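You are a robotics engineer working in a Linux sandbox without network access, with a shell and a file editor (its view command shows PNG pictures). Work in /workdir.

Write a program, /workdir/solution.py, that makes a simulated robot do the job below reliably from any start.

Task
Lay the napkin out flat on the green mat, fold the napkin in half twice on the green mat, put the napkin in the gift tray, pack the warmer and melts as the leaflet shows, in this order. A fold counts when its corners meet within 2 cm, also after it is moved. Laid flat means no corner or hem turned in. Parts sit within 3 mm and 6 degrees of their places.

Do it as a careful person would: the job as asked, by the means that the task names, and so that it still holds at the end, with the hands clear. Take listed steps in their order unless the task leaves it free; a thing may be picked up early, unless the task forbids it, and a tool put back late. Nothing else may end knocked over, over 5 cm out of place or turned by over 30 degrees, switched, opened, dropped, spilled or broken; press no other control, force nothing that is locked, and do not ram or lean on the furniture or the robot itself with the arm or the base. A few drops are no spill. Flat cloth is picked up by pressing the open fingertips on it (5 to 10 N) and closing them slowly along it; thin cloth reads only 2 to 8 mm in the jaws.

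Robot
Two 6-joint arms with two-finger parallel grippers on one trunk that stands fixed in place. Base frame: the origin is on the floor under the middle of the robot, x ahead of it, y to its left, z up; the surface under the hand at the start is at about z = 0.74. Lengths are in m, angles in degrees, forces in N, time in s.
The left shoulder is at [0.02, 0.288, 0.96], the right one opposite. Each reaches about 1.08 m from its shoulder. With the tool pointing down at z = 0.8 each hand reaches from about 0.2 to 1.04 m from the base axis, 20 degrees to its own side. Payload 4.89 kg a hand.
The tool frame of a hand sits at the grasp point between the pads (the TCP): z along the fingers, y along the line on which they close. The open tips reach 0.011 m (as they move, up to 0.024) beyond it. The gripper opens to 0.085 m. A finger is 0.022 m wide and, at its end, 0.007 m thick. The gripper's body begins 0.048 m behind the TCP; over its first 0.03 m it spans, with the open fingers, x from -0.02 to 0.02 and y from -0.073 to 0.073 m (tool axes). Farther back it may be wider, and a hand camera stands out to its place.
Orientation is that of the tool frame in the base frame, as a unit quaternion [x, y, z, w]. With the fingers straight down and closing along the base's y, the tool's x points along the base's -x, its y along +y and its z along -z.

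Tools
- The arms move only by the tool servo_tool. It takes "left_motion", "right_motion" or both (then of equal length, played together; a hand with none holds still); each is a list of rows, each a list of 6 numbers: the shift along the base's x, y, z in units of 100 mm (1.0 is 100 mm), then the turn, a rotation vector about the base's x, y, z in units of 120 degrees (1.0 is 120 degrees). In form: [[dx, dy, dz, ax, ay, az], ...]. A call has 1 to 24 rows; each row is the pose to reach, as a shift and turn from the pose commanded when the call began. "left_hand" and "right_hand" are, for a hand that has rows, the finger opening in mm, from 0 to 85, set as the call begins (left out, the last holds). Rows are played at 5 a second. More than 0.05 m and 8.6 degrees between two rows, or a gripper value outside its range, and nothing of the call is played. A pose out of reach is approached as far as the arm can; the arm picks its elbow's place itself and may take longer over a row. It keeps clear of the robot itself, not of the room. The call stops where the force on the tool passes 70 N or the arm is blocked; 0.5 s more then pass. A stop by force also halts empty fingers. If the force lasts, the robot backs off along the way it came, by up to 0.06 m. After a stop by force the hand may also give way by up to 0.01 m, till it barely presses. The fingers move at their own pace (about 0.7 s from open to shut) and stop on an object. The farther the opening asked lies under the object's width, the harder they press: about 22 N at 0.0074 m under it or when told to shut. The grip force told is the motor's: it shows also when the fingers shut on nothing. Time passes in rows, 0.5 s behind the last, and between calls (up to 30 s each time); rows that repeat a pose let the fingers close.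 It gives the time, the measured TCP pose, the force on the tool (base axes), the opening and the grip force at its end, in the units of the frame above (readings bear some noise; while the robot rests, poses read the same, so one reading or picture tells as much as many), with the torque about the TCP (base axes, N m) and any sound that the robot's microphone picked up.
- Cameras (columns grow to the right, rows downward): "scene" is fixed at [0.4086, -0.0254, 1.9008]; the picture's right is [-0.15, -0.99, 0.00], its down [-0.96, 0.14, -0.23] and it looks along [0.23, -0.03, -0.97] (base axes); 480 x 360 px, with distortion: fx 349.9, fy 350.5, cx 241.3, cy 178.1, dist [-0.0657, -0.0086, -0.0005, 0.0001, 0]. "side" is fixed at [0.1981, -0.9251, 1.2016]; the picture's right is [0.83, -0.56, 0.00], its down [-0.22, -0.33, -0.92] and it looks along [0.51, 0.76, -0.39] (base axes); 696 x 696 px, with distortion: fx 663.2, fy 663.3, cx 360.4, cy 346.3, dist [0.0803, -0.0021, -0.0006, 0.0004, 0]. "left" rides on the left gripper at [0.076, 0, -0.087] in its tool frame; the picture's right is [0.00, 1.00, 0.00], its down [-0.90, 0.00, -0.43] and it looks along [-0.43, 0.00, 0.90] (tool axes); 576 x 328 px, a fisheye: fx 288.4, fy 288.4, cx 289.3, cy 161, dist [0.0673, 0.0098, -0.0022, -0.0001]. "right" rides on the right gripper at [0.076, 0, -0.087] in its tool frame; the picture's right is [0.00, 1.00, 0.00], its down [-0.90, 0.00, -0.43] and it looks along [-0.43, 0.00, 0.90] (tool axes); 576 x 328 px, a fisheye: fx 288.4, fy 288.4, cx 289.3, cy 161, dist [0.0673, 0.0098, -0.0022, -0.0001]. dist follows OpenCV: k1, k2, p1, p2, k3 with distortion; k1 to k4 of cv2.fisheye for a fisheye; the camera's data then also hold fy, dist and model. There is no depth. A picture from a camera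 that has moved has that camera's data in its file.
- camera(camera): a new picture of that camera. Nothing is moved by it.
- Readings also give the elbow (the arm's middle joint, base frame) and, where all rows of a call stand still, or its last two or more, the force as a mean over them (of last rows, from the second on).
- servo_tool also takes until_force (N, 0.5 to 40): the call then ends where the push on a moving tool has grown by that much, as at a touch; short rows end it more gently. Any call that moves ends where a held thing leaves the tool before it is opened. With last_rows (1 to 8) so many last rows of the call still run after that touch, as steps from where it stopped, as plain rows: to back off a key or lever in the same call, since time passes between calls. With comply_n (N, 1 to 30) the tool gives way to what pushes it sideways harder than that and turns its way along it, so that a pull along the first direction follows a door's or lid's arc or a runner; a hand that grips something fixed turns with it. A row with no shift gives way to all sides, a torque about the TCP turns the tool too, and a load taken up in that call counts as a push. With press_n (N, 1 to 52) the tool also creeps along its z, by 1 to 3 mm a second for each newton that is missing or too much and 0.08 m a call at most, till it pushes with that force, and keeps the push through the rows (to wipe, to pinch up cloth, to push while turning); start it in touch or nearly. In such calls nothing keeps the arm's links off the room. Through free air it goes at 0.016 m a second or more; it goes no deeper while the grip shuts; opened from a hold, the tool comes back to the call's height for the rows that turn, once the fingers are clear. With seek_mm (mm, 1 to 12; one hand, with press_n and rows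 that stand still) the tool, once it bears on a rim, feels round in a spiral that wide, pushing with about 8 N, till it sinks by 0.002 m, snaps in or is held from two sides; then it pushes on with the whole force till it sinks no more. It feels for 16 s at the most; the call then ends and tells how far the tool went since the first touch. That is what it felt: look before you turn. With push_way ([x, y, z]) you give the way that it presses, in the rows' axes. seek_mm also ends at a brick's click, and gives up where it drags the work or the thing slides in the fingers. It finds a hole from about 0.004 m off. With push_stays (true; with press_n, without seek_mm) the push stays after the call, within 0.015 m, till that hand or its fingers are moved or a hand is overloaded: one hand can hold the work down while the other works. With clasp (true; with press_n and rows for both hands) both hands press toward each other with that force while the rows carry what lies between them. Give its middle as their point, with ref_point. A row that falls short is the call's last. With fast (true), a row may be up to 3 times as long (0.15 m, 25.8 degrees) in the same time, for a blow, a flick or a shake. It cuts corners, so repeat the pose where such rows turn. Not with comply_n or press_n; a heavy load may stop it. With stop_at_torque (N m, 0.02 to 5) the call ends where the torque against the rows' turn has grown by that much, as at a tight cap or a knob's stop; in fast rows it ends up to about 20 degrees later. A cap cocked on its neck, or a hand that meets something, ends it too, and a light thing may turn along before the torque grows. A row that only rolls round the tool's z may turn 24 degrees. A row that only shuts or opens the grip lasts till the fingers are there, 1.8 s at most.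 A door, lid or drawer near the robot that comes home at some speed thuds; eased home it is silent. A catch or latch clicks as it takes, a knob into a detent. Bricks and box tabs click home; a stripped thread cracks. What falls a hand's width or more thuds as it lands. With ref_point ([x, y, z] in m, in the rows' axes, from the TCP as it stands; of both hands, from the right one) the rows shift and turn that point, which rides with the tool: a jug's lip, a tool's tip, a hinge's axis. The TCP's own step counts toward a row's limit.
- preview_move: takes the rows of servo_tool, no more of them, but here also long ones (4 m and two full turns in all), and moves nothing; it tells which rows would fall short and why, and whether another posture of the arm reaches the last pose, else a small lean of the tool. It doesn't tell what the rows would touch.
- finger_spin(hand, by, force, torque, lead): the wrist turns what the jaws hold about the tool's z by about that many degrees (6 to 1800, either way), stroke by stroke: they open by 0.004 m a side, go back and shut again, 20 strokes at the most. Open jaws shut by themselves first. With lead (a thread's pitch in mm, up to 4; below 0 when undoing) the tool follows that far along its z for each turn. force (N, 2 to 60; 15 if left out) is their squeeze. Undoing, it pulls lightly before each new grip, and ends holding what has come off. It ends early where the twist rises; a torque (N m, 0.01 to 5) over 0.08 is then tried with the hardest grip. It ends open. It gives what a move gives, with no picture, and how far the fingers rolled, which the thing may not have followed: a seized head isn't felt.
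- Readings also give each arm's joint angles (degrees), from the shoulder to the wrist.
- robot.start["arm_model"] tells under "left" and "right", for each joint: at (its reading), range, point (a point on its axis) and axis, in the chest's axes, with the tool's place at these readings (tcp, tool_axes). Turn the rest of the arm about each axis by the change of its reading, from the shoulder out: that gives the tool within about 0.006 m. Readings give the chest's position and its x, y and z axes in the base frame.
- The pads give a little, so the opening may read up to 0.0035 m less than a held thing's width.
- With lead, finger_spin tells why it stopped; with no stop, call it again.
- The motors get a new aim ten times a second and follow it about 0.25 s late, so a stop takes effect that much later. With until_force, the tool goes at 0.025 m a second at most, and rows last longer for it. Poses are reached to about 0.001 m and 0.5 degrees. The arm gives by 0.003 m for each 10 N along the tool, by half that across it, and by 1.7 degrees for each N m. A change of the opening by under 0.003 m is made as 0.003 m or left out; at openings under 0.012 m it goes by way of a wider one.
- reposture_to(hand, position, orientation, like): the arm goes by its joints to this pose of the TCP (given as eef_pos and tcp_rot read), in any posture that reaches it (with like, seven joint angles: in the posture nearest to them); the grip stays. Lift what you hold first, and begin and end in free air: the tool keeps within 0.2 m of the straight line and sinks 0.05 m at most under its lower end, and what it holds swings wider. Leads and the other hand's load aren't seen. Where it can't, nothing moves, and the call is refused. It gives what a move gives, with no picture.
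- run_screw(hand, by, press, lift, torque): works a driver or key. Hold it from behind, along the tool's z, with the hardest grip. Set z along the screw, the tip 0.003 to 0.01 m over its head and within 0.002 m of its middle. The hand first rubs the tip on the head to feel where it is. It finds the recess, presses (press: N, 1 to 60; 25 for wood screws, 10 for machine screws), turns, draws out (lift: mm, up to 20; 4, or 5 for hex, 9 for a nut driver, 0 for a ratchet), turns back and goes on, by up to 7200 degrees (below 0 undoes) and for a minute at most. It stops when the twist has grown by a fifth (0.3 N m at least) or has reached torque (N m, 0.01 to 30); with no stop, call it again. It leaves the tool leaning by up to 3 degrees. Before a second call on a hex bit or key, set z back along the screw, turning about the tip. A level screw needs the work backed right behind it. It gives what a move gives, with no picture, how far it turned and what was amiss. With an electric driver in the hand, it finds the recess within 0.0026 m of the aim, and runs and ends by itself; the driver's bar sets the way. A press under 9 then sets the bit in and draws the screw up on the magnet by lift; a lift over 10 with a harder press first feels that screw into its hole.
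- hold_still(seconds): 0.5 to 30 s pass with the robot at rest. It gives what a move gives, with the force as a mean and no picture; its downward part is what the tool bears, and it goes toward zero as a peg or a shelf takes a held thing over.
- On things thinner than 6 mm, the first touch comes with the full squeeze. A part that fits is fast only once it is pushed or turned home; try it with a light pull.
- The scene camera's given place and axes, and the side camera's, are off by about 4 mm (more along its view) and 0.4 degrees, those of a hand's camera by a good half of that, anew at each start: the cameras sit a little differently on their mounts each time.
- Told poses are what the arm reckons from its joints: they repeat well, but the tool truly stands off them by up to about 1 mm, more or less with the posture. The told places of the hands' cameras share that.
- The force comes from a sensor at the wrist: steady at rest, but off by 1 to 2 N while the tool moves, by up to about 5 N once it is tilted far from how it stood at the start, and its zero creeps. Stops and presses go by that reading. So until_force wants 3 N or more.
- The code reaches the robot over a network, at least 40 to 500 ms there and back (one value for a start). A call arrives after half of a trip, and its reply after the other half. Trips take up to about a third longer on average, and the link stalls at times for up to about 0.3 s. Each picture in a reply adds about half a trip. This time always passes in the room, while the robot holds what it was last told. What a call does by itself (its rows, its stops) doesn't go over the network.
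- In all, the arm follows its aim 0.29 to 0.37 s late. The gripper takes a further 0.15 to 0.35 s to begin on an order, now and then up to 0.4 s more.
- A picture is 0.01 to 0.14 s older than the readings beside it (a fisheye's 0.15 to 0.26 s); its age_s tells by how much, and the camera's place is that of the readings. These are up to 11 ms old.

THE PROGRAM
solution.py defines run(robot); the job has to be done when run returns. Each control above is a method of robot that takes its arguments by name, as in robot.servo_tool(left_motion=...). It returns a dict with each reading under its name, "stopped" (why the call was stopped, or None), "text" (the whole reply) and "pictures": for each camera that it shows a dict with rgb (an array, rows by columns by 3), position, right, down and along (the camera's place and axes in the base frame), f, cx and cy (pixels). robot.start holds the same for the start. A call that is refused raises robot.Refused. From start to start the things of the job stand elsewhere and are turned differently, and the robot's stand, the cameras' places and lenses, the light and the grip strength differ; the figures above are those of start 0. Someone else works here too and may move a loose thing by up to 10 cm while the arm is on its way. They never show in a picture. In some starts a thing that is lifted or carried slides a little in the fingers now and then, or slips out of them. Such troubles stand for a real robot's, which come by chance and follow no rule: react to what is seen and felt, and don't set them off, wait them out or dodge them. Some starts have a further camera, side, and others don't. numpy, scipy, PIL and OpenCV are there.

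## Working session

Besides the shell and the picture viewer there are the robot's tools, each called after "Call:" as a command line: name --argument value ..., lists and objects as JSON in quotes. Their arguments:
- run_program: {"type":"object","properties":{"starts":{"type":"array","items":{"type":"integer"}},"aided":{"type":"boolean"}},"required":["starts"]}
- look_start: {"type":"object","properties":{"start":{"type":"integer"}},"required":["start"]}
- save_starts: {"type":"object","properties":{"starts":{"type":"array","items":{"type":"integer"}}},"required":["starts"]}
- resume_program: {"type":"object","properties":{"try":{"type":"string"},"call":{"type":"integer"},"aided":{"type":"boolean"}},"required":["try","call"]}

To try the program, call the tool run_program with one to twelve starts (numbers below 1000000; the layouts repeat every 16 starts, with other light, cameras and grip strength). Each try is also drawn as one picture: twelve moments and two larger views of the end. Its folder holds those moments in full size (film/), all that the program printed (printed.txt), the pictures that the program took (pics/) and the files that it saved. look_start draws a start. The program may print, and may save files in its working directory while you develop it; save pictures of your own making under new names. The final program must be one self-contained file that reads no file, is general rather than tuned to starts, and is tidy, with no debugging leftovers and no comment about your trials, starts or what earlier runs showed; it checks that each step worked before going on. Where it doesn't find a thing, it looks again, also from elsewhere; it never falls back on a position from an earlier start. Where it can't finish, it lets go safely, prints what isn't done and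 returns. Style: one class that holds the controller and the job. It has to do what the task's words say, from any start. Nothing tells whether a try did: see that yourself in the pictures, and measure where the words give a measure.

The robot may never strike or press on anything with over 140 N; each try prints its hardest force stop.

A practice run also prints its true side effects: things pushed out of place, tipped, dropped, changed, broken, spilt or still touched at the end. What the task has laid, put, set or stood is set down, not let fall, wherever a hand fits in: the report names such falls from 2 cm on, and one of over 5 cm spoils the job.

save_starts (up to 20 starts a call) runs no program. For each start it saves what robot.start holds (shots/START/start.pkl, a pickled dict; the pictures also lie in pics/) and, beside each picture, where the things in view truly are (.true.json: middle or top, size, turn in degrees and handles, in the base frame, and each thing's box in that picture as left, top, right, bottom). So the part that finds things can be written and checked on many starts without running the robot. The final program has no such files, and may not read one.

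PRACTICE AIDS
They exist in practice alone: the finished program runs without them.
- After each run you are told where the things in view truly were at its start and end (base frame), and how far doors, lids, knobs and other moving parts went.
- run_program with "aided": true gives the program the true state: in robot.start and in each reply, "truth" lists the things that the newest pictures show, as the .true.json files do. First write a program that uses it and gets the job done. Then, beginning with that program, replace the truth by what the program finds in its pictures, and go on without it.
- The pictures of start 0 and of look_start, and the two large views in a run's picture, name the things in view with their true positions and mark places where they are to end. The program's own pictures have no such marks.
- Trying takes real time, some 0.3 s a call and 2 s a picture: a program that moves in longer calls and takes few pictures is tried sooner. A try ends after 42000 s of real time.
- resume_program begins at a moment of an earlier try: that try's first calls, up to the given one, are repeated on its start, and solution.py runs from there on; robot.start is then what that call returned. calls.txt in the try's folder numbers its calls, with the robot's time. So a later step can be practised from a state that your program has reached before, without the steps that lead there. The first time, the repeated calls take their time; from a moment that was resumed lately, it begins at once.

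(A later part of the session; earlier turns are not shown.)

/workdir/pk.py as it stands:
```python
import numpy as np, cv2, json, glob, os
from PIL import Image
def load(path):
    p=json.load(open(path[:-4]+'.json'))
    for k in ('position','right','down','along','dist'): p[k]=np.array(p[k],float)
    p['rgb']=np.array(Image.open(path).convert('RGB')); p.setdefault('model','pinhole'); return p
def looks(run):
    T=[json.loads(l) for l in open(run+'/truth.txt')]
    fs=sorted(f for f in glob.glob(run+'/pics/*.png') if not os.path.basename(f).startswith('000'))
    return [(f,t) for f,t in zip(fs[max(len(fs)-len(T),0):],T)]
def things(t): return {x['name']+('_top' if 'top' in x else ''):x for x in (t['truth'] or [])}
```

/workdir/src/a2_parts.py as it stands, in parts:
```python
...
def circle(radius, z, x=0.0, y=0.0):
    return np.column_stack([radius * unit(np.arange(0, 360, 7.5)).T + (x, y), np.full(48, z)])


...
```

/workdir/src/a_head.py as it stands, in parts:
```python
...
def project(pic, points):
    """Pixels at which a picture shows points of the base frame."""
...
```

View /workdir/v/a.png

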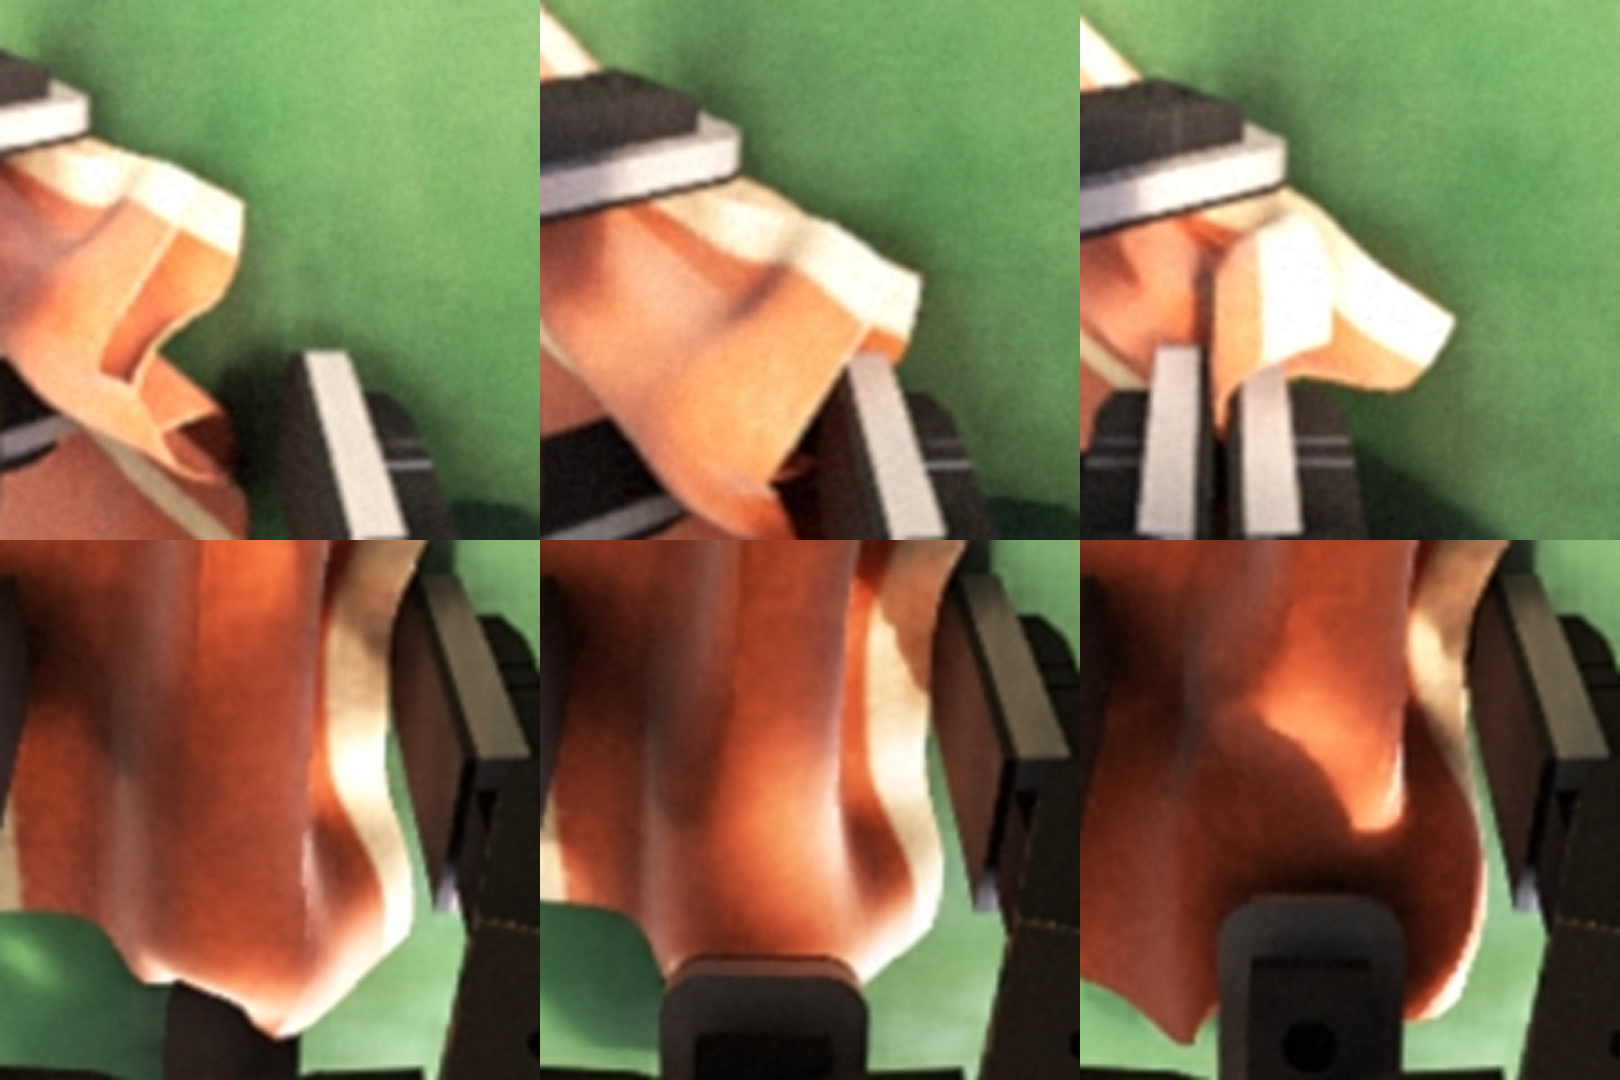

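```bash
cd /workdir
python3 - <<'E'
import pk,cv2,numpy as np,solution as S
d='runs/044_start8'; looks=pk.looks(d); ims=[]
for n in (4,):
  for y in (0.053,0.058):
    f,t=looks[n-1]; p=pk.load(f)
    xs=np.arange(-0.2,-0.09,0.00015); zs=np.arange(0.05,-0.01,-0.00015); X,Z=np.meshgrid(xs,zs)
    uv=S.project(p,np.stack([X+0.648,np.full_like(X,y+0.148),Z+0.74],-1)).astype(np.float32)
    im=cv2.remap(p['rgb'][...,::-1].copy(),uv[...,0],uv[...,1],cv2.INTER_CUBIC)
    for x in np.arange(-0.19,-0.09,0.01):
        u=int((x+0.2)/0.00015); cv2.line(im,(u,325),(u,345),(255,0,0),1); cv2.putText(im,str(round((x+0.19)*1000)),(u-8,360),0,0.4,(255,0,0),1)
    for z in (0,0.01,0.02,0.03): v=int((0.05-z)/0.00015); cv2.line(im,(0,v),(im.shape[1],v),(255,255,0),1)
    ims.append(im)
cv2.imwrite('v/a.png',np.hstack(ims))
E
```

```text
(no output)
```

View /workdir/v/a.png

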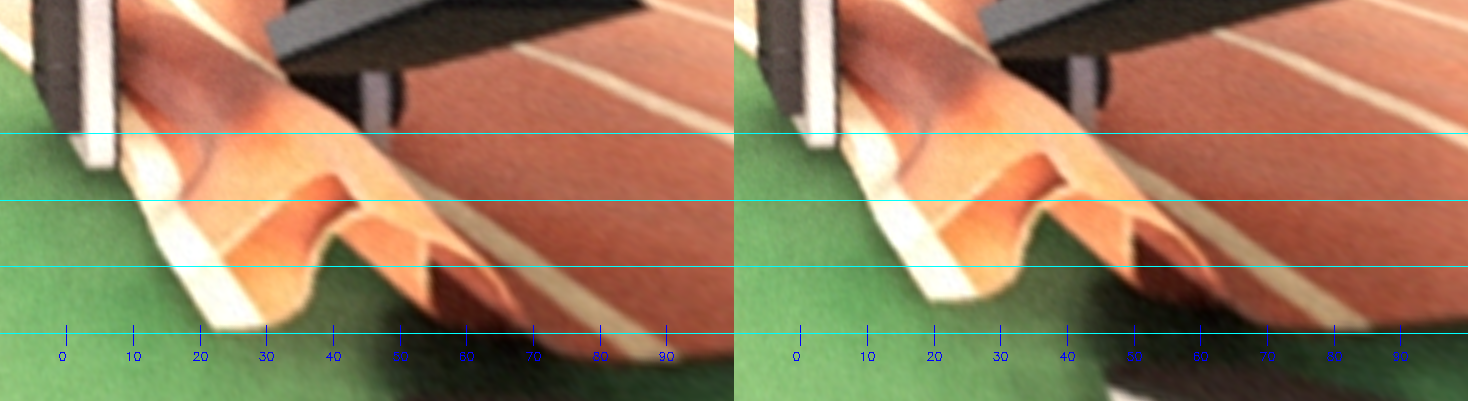

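```bash
cd /workdir; python3 - <<'E'
import re,pk,cv2,numpy as np,solution as S
ims=[]
for s in (65,69,71,73,75,66,70,74):
    d=f'runs/037_start{s}'; looks=pk.looks(d); last=None
    for l in open(d+'/log.txt'):
        m=re.search(r'look left (\d+)',l)
        if m: last=int(m.group(1))
        if re.search(r'N\d+ lifted',l): break
    f,t=looks[last-1]; p=pk.load(f); im=p['rgb'][...,::-1].copy(); C=np.array(pk.things(t)['napkin']['own_corners']); C=C[np.argsort(C[:,2])[2:]]
    pose=np.array(t['left'][0]); print(s,np.round((C-pose[:3]+[0,0,0.023])*1000).astype(int).tolist(),t['left'][1])
    for c in S.project(p,C): cv2.circle(im,tuple(c.astype(int).tolist()),2,(255,255,0),-1)
    im=cv2.resize(im[40:260,180:400],(440,440),interpolation=cv2.INTER_CUBIC); cv2.putText(im,str(s),(2,14),0,0.5,(0,255,255),1); ims.append(im)
cv2.imwrite('v/a.png',np.vstack([np.hstack(ims[:4]),np.hstack(ims[4:])]))
E
grep -h "TRUE" runs/040_*/log.txt runs/041_*/log.txt | cut -c1-170
```

```text
65 [[-8, 31, 0], [-13, 31, 6]] 0.0023
69 [[-18, 39, 4], [-14, 38, 13]] 0.0027
71 [[-6, 34, 0], [-10, 41, 11]] 0.0024
73 [[-10, 35, -3], [-13, 30, 7]] 0.0027
75 [[0, 26, 7], [-23, 24, 14]] 0.0024
66 [[-1, 16, -2], [-1, 20, 3]] 0.0029
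70 [[-5, 18, -12], [-1, 18, 20]] 0.0023
74 [[-9, 25, -4], [-13, 20, 17]] 0.0033
[2s c187.8] N1 SEEN 1 area 0.0573 TRUE open 0.51 top 0.752 [[150, 14, 2], [-187, 21, 1], [-193, 23, 4], [138, 21, 1]]
[13s c191.4] N2 tips [[-191, 25], [150, 11], [-197, -137], [153, -139]]  TRUE open 0.51 top 0.752 [[150, 14, 2], [-187, 21, 1], [-193, 23, 4], [138, 21, 1]]
[55s c196.7] N3 pinched 0.0043  TRUE open 0.51 top 0.752 [[150, 14, 2], [-187, 21, 1], [-193, 23, 4], [138, 21, 1]]
[104s c199.8] N4 astride  TRUE open 0.46 top 0.797 [[150, -19, 2], [-182, -2, 1], [-189, 0, 3], [139, -13, 1]]
[130s c201.5] N5 gripped 0.0017  TRUE open 0.44 top 0.797 [[149, -20, 2], [-179, 0, 1], [-180, 5, 3], [137, -14, 1]]
[188s c205.3] N6 up 1.0 0.119  TRUE open 0.11 top 0.947 [[13, -87, 2], [-71, -126, 1], [-28, 4, 25], [-9, -9, 25]]
[235s c208.4] N7 hang 0.5 0.119  TRUE open 0.1 top 0.947 [[-129, 30, 3], [-205, 53, 1], [-45, 92, 26], [-54, 83, 25]]
[260s c209.8] N8 laid  TRUE open 0.13 top 0.905 [[-127, 26, 3], [-209, 48, 1], [-45, 100, 1], [-52, 76, 1]]
[286s c212.8] N9 clear  TRUE open 0.22 top 0.803 [[-127, 27, 1], [-209, 48, 1], [-37, 100, 3], [-49, 69, 1]]
[301s c218.6] N10 SEEN None 1.6 1.4 2.2 2.8 [130 168 117 137] 0.032 area 0.0243 TRUE open 0.22 top 0.803 [[-127, 27, 1], [-209, 48, 1], [-37, 100, 3], [-49, 69, 1]]
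[2s c187.8] N1 SEEN 1 area 0.0573 TRUE open 0.51 top 0.752 [[150, 14, 2], [-187, 21, 1], [-193, 23, 4], [138, 21, 1]]
[13s c191.4] N2 tips [[-192, 23], [148, 11], [-197, -137], [153, -139]]  TRUE open 0.51 top 0.752 [[150, 14, 2], [-187, 21, 1], [-193, 23, 4], [138, 21, 1]]
[51s c197.5] N3 pinched 0.0023  TRUE open 0.51 top 0.752 [[150, 14, 2], [-187, 21, 1], [-193, 23, 4], [138, 21, 1]]
[96s c200.5] N4 astride  TRUE open 0.43 top 0.803 [[143, -15, 2], [-181, -3, 1], [-190, -4, 4], [134, -8, 1]]
[165s c205.5] N5 gripped 0.002  TRUE open 0.41 top 0.802 [[136, -10, 2], [-169, 5, 1], [-177, 6, 2], [126, -3, 1]]
[289s c214.1] N6 up 0.7 0.129  TRUE open 0.11 top 0.951 [[-16, -41, 21], [-64, -42, 28], [-59, 11, 42], [-19, -9, 38]]
[341s c217.2] N7 hang 0.0 0.129  TRUE open 0.1 top 0.952 [[-78, 62, 22], [-105, 110, 25], [-46, 107, 38], [-53, 77, 37]]
[392s c220.4] N8 laid  TRUE open 0.27 top 0.773 [[-71, 22, 1], [-89, 30, 2], [-25, 14, 4], [-59, 3, 1]]
[424s c223.6] N9 clear  TRUE open 0.28 top 0.77 [[-71, 22, 1], [-89, 31, 3], [-25, 15, 4], [-59, 3, 1]]
[439s c229.5] N10 SEEN None 2.0 0.8 0.4 0.4 [168 162 164 161] 0.031 area 0.0306 TRUE open 0.28 top 0.77 [[-71, 22, 1], [-89, 31, 3], [-25, 15, 4], [-59, 3, 1]]
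[460s c236.3] N11 ends [[-188.0, -157.0], [-26.0, -149.5], [-198.7, -157.2], [-27.8, -147.1]]  TRUE open 0.28 top 0.77 [[-71, 22, 1], [-89, 31, 3], [-25, 15, 4], [-59, 3,
[500s c242.0] N12 pinned  TRUE open 0.28 top 0.771 [[-71, 22, 1], [-90, 31, 3], [-25, 15, 4], [-59, 3, 1]]
[541s c245.4] N13 swept 0.0072 0.0023  TRUE open 0.26 top 0.774 [[-71, 23, 1], [-90, 32, 3], [-23, 16, 3], [-59, 3, 1]]
[581s c248.6] N14 over  TRUE open 0.23 top 0.822 [[-53, -148, 1], [-73, -138, 4], [-7, -172, 1], [-42, -169, 1]]
[622s c251.5] N15 landed  TRUE open 0.26 top 0.796 [[-51, -257, 19], [-74, -250, 23], [-9, -280, 21], [-36, -278, 19]]
[656s c255.2] N16 left in bay  TRUE open 0.28 top 0.785 [[-47, -262, 19], [-70, -254, 23], [-9, -285, 19], [-33, -283, 19]]
```

View /workdir/v/a.png

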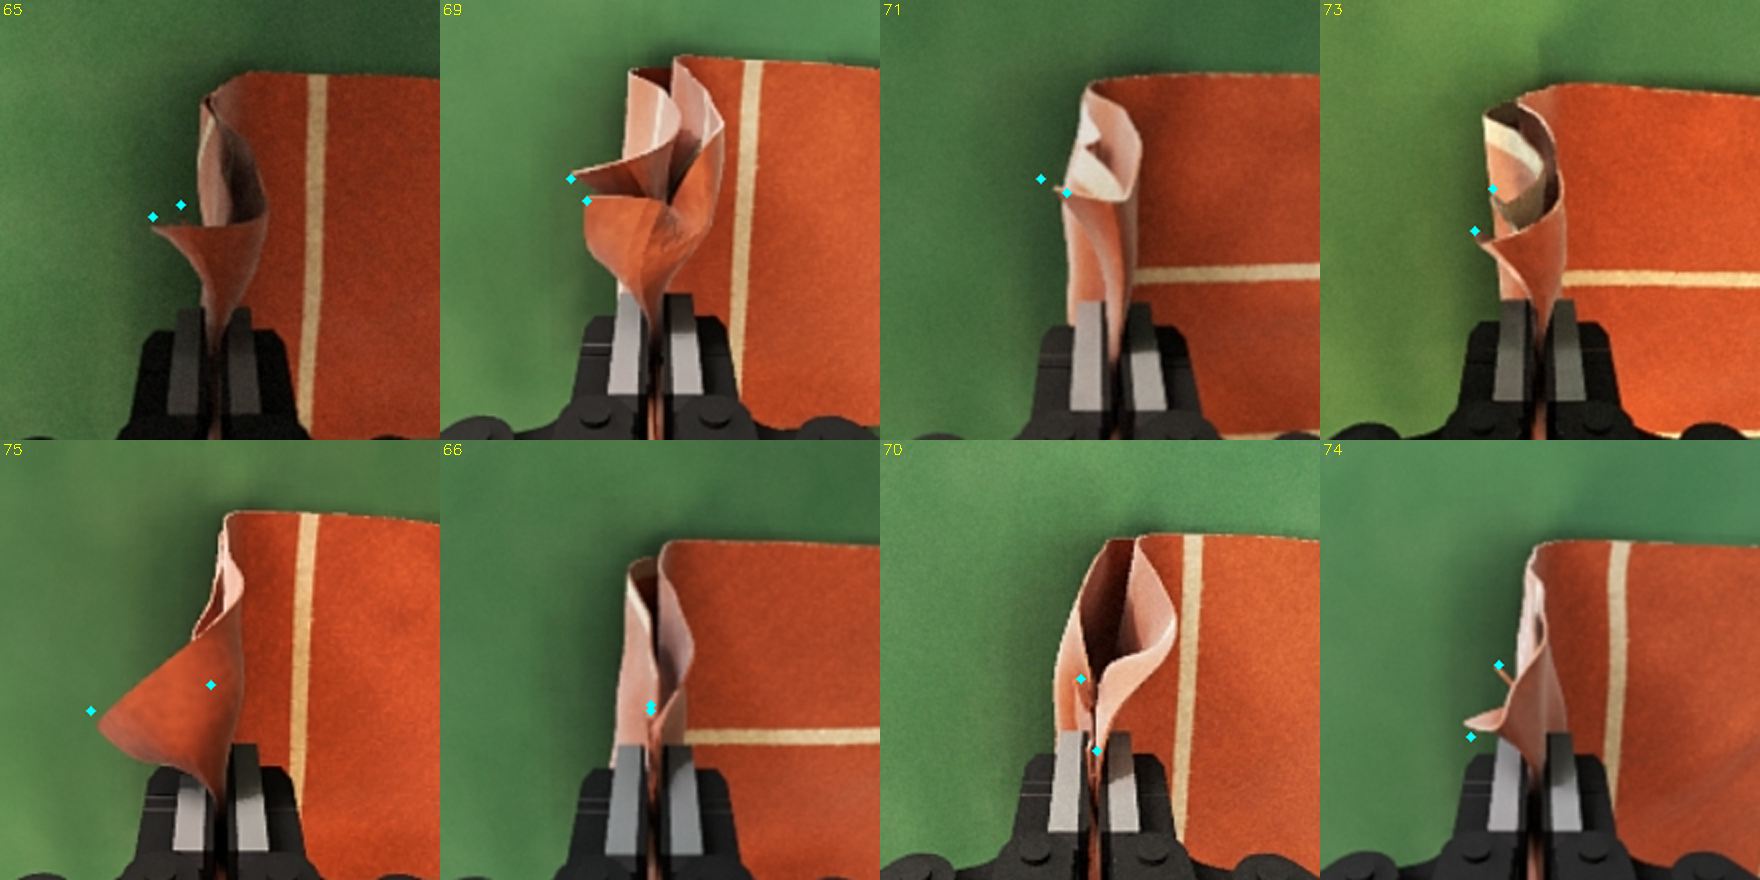

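```bash
cd /workdir
cat src/run7.py src/run8.py; for r in 018 019; do echo == $r; grep -h "TRUE" runs/${r}_*/log.txt | cut -c1-190; done
```

```text
def run(robot):
    c=Dev(robot)
    c.mat=np.array([0.648,0.148]); Y={'left':-90,'right':90}; P=(0,16); DEEP=0.034
    cloth=c.see_cloth(c.look('left')); c.note('fold1',cloth); K=np.array([k['tip'] for k in c.corners(cloth)])
    u=unit(heading(K[1]-K[0]))
    scoop(c,K[0]+0.016*u,K[1]-0.018*u,heading(u)+90,DEEP,0.008,3,P,Y,5)
    F,span,line=c.grip_middle(),c.span(),heading(u); inset=(c.grip_point('left')[:2]-K[0])@u
    at=lambda x,up,ln=-90: pair(c,F+(x,0),up,ln,span,P)
    c.carry([at(0.01,0.025,line),at(0.03,0.06,line)],0.12); c.shots(); c.note('lifted')
    if min(c.width(h) for h in HANDS)<0.0005: return
    c.carry([at(0.06,0.2),at(0.02,0.33),at(0,0.335)],0.2); c.note('hang',side=True)
    c.carry([at(0.01,0.31),at(0.09,0.283),at(0.15,0.235),at(0.3,0.1)],0.16); c.note('laid',side=True)
    c.carry([at(0.25,0.115),at(0.17,0.11),at(0.12,0.085)],0.16)
    tips={}
    for h,way in (('left',-45),('right',45)):
        cl=c.see_cloth(c.look(h)); o=cl['outline']; tips[h]=o[np.argmin(o@unit(way))]; c.note('tail',cl,[tips[h]])
    c.w('tips',[np.round((t-c.mat)*1000).tolist() for t in tips.values()])
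    line=heading(tips['right']-tips['left']); G=tips['left']+(inset+span/2+0.002)*unit(line)+0.027*unit(line+90)
    c.carry([pair(c,G+(0.02,0),0.045,line,span,P),pair(c,G,0.013,line,span,P)],0.1); c.shots(); c.note('down')
    c.let_go(HANDS,44); c.shots(); c.note('released')
    cloth=c.survey(); c.note('fold2',cloth); K=np.array([k['tip'] for k in c.corners(cloth)])
    c.w('K',np.round((K-c.mat)*1000).tolist())
    u=unit(heading(K[1]-K[0]))
    scoop(c,K[0]+0.018*u,K[1]-0.018*u,heading(u)+90,0.038,0.008,4,P,Y,5)
    start,span,line=c.grip_middle(),c.span(),heading(u); bay=c.on_mat(-0.113,-0.355)
    at=lambda o,al,up,ln=-90: pair(c,o-(al,0),up,ln,span,P)
    c.carry([at(start,-0.01,0.025,line),at(start,-0.04,0.06,line)],0.12); c.shots(); c.note('lifted')
    c.carry([at(start,-0.08,0.14),at(start,-0.09,0.21),at(bay,-0.13,0.21)],0.16); c.note('hang',side=True)
    c.carry([at(bay,-0.13,0.16),at(bay,-0.06,0.13),at(bay,0.012,0.07),at(bay,0.047,0.032)],0.12); c.note('in',side=True)
    c.let_go(HANDS,44); c.shots()
    c.go({'left':c.park('left'),'right':c.aim('right',c.on_mat(-0.14,-0.355),0.98)},grip={'right':85}); c.look('right'); c.note('end',side=True)
def run(robot):
    c=Dev(robot)
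    c.mat=np.array([0.648,0.148]); Y={'left':-90,'right':90}; P=(0,22); DEEP=0.034
    cloth=c.see_cloth(c.look('left')); c.note('fold1',cloth); K=np.array([k['tip'] for k in c.corners(cloth)])
    u=unit(heading(K[1]-K[0]))
    scoop(c,K[0]+0.034*u,K[1]-0.018*u,heading(u)+90,DEEP,0.008,3,P,Y,5)
    F,span,line=c.grip_middle(),c.span(),heading(u); inset=(c.grip_point('left')[:2]-K[0])@u
    at=lambda x,up,ln=-90,lean=0: pair(c,F+(x,0),up,ln,span,P,(lean,0))
    c.carry([at(0.01,0.025,line),at(0.03,0.06,line)],0.12); c.shots(); c.note('lifted')
    if min(c.width(h) for h in HANDS)<0.0005: return
    c.carry([at(0.06,0.2),at(0.02,0.33),at(0,0.335)],0.2); c.note('hang')
    c.carry([at(0.01,0.31),at(0.09,0.283),at(0.15,0.235),at(0.29,0.11,lean=25)],0.16)
    c.carry([at(0.25,0.115,lean=20),at(0.17,0.11,lean=20),at(0.12,0.085,lean=20)],0.16)
    tips={}
    for h,way in (('left',-45),('right',45)):
        cl=c.see_cloth(c.look(h)); o=cl['outline']; tips[h]=o[np.argmin(o@unit(way))]; c.note('tail',cl,[tips[h]])
    c.w('tips',[np.round((t-c.mat)*1000).tolist() for t in tips.values()])
    line=heading(tips['right']-tips['left']); G=tips['left']+(inset+span/2-0.002)*unit(line)+0.024*unit(line+90)
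    c.carry([pair(c,G+(0.02,0),0.045,line,span,P,(20,0)),pair(c,G,0.016,line,span,P,(20,0))],0.1); c.shots(); c.note('down')
    c.stay(HANDS,grip=30); c.carry([pair(c,G-(0.03,0),0.07,line,span,P,(10,0))]); c.shots(); c.note('released')
    cloth=c.survey(); c.note('fold2',cloth); K=np.array([k['tip'] for k in c.corners(cloth)])
    c.w('K',np.round((K-c.mat)*1000).tolist())
    u=unit(heading(K[2]-K[3])); P=(8,8)
    scoop(c,K[3]+0.018*u,K[2]-0.018*u,heading(u)-90,0.028,0.008,5,P,Y,4)
    start,span,line=c.grip_middle(),c.span(),heading(u); bay=c.on_mat(-0.113,-0.355)
    at=lambda o,al,up,ln=-90: pair(c,o+(al,0),up,ln,span,P)
    c.carry([at(start,-0.03,0.07,line),at(start,-0.08,0.15),at(start,-0.09,0.2)],0.16); c.note('hang',side=True)
    for k in range(3):
        span+=0.003; c.carry([at(start,-0.09,0.2)]); c.note(f'taut {c.tension():.1f} {c.span():.4f}',side=True)
        if c.tension()>1.5: break
    c.carry([at(bay,-0.135,0.21),at(bay,-0.135,0.17),at(bay,-0.05,0.135),at(bay,0.025,0.07),at(bay,0.06,0.034)],0.14); c.note('in',side=True)
    c.let_go(HANDS,30)
    c.go({'left':c.park('left'),'right':c.aim('right',c.on_mat(-0.14,-0.355),0.98)},grip={'right':85}); c.look('right'); c.note('end',side=True)
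== 018
[2s c112.4] N1 fold1 area 0.0576 TRUE open 0.5 top 0.753 [[-188, 52, 4], [144, 52, 1], [142, 59, 1], [-188, 56, 5]]
[86s c125.1] N2 scooped  TRUE open 0.46 top 0.76 [[-159, 51, 5], [146, 52, 1], [145, 59, 1], [-159, 54, 9]]
[114s c127.5] N3 lifted  TRUE open 0.42 top 0.814 [[-129, 52, 59], [146, 52, 1], [145, 59, 1], [-129, 55, 63]]
[145s c130.9] N4 hang  TRUE open 0.06 top 1.092 [[-157, 50, 338], [-154, 46, 24], [-146, 54, 29], [-158, 53, 342]]
[186s c134.9] N5 laid  TRUE open 0.39 top 0.858 [[143, 50, 103], [-112, 42, 2], [-104, 51, 1], [143, 54, 107]]
[217s c137.6] N6 tail area 0.0109 TRUE open 0.25 top 0.843 [[-37, 51, 88], [-113, 42, 2], [-104, 51, 1], [-37, 54, 92]]
[222s c137.6] N7 tail area 0.0176 TRUE open 0.25 top 0.843 [[-37, 51, 88], [-113, 42, 2], [-104, 51, 1], [-37, 54, 92]]
[256s c140.4] N8 down  TRUE open 0.25 top 0.77 [[-86, 42, 15], [-112, 43, 2], [-103, 51, 1], [-86, 45, 20]]
[277s c144.3] N9 released  TRUE open 0.25 top 0.759 [[-109, 40, 12], [-112, 43, 1], [-103, 51, 1], [-108, 45, 14]]
[286s c148.5] N10 fold2 area 0.0297 TRUE open 0.25 top 0.759 [[-109, 40, 12], [-112, 43, 1], [-103, 51, 1], [-108, 45, 14]]
[388s c160.1] N11 scooped  TRUE open 0.23 top 0.77 [[-80, 33, 23], [-80, 43, 2], [-99, 47, 1], [-83, 43, 30]]
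[424s c162.5] N12 lifted  TRUE open 0.24 top 0.823 [[-39, 34, 75], [-46, 39, 49], [-93, 50, 1], [-41, 43, 83]]
[485s c167.5] N13 hang  TRUE open 0.16 top 0.977 [[17, -286, 230], [10, -280, 203], [-2, -205, 1], [16, -276, 237]]
[540s c171.3] N14 in  TRUE open 0.3 top 0.799 [[-161, -286, 52], [-165, -281, 23], [-5, -211, 4], [-162, -277, 59]]
[588s c179.1] N15 end  TRUE open 0.33 top 0.794 [[-187, -282, 26], [-175, -280, 19], [-6, -210, 5], [-187, -275, 27]]
== 019
[2s c112.4] N1 fold1 area 0.0576 TRUE open 0.5 top 0.753 [[-188, 52, 4], [144, 52, 1], [142, 59, 1], [-188, 56, 5]]
[103s c124.1] N2 scooped  TRUE open 0.46 top 0.766 [[-168, 47, 1], [140, 55, 1], [138, 62, 1], [-169, 48, 14]]
[134s c126.5] N3 lifted  TRUE open 0.41 top 0.822 [[-130, 50, 56], [140, 55, 1], [137, 63, 1], [-136, 49, 70]]
[167s c129.8] N4 hang  TRUE open 0.41 top 0.822 [[-130, 50, 56], [140, 55, 1], [137, 63, 1], [-136, 49, 70]]
[233s c135.6] N5 tail area 0.0180 TRUE open 0.27 top 0.847 [[-37, 51, 82], [-118, 39, 1], [-93, 77, 1], [-49, 49, 94]]
[238s c135.6] N6 tail area 0.0207 TRUE open 0.27 top 0.847 [[-37, 51, 82], [-118, 39, 1], [-93, 77, 1], [-49, 49, 94]]
[277s c138.7] N7 down  TRUE open 0.27 top 0.779 [[-71, 73, 14], [-119, 38, 1], [-94, 77, 1], [-83, 72, 26]]
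[307s c142.4] N8 released  TRUE open 0.27 top 0.765 [[-83, 74, 2], [-119, 38, 1], [-94, 77, 1], [-91, 77, 4]]
[318s c146.8] N9 fold2 area 0.0316 TRUE open 0.27 top 0.765 [[-83, 74, 2], [-119, 38, 1], [-94, 77, 1], [-91, 77, 4]]
[384s c155.9] N10 scooped  TRUE open 0.25 top 0.765 [[-84, 81, 3], [-123, 41, 1], [-98, 80, 1], [-89, 82, 5]]
[431s c159.1] N11 hang  TRUE open 0.07 top 0.958 [[-58, 53, 66], [-62, 18, 31], [-57, 68, 49], [-65, 63, 69]]
[451s c160.5] N12 taut 1.6 0.1334  TRUE open 0.07 top 0.96 [[-61, 53, 68], [-65, 17, 33], [-59, 67, 51], [-69, 64, 71]]
[560s c167.7] N13 in  TRUE open 0.25 top 0.795 [[-179, -282, 20], [-212, -315, 19], [-194, -269, 19], [-179, -272, 25]]
[601s c174.7] N14 end  TRUE open 0.28 top 0.781 [[-179, -282, 20], [-212, -315, 19], [-194, -269, 19], [-178, -272, 24]]
```

```bash
cd /workdir && ls && cat mk.sh && wc -l src/*
```

```text
cc.py
crop.py
ds.py
err.json
err2.json
fake.py
fq.py
ft.py
ft2.py
geo.py
hm.py
ik.py
lefts.py
lg.sh
lib.py
mk.sh
mont.py
old
p1.py
p2.py
p3.py
p4.py
p5.py
p6.py
p7.py
p8.py
pick.py
pics
pk.py
runs
sh.py
shots
show.py
sidecrop.py
sides.py
sk.py
solution.py
sq.py
src
st.py
start0
strip.py
sub.py
t1.py
t2.py
t3.py
t4.py
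t5.py
t6.py
t7.py
tail_notes.py
tip2.py
tipcrop.py
tips1.py
v
#!/bin/sh
cd /workdir; python3 - "$1" <<'P'
import sys,ast
r=lambda n: open(f'src/{n}.py').read()
h=r('a_head'); i=h.index('\n\ndef unit'); p=r('a2_parts'); j=p.index('\n\ndef circle')
import os
s=h[:i]+p[:j]+h[i:].rstrip('\n')+'\n'+p[j:]+''.join(r(n) for n in ('b_motion','c_cloth_vision','d_cloth','e_parts_vision','f_pack','g_job') if os.path.exists(f'src/{n}.py'))
if sys.argv[1]!='final': s+=r('z_dev')+r('x_common')+r(sys.argv[1])
ast.parse(s); open('solution.py','w').write(s)
P
   175 src/a2_parts.py
    97 src/a_head.py
   137 src/b_motion.py
   126 src/c_cloth_vision.py
   496 src/d_cloth.py
    95 src/e_parts_vision.py
   272 src/f_pack.py
    83 src/g_job.py
     5 src/run1.py
    35 src/run10.py
    31 src/run11.py
    13 src/run12.py
    34 src/run13.py
    36 src/run14.py
    30 src/run15.py
    15 src/run16.py
     9 src/run17.py
    30 src/run18.py
    19 src/run19.py
    28 src/run2.py
     7 src/run20.py
     6 src/run21.py
    25 src/run22.py
     9 src/run23.py
     6 src/run24.py
    37 src/run25.py
    71 src/run26.py
    59 src/run27.py
    13 src/run3.py
    19 src/run4.py
    27 src/run5.py
    26 src/run6.py
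    31 src/run7.py
    33 src/run8.py
    34 src/run9.py
    70 src/x_common.py
    58 src/z_dev.py
  2297 total
```

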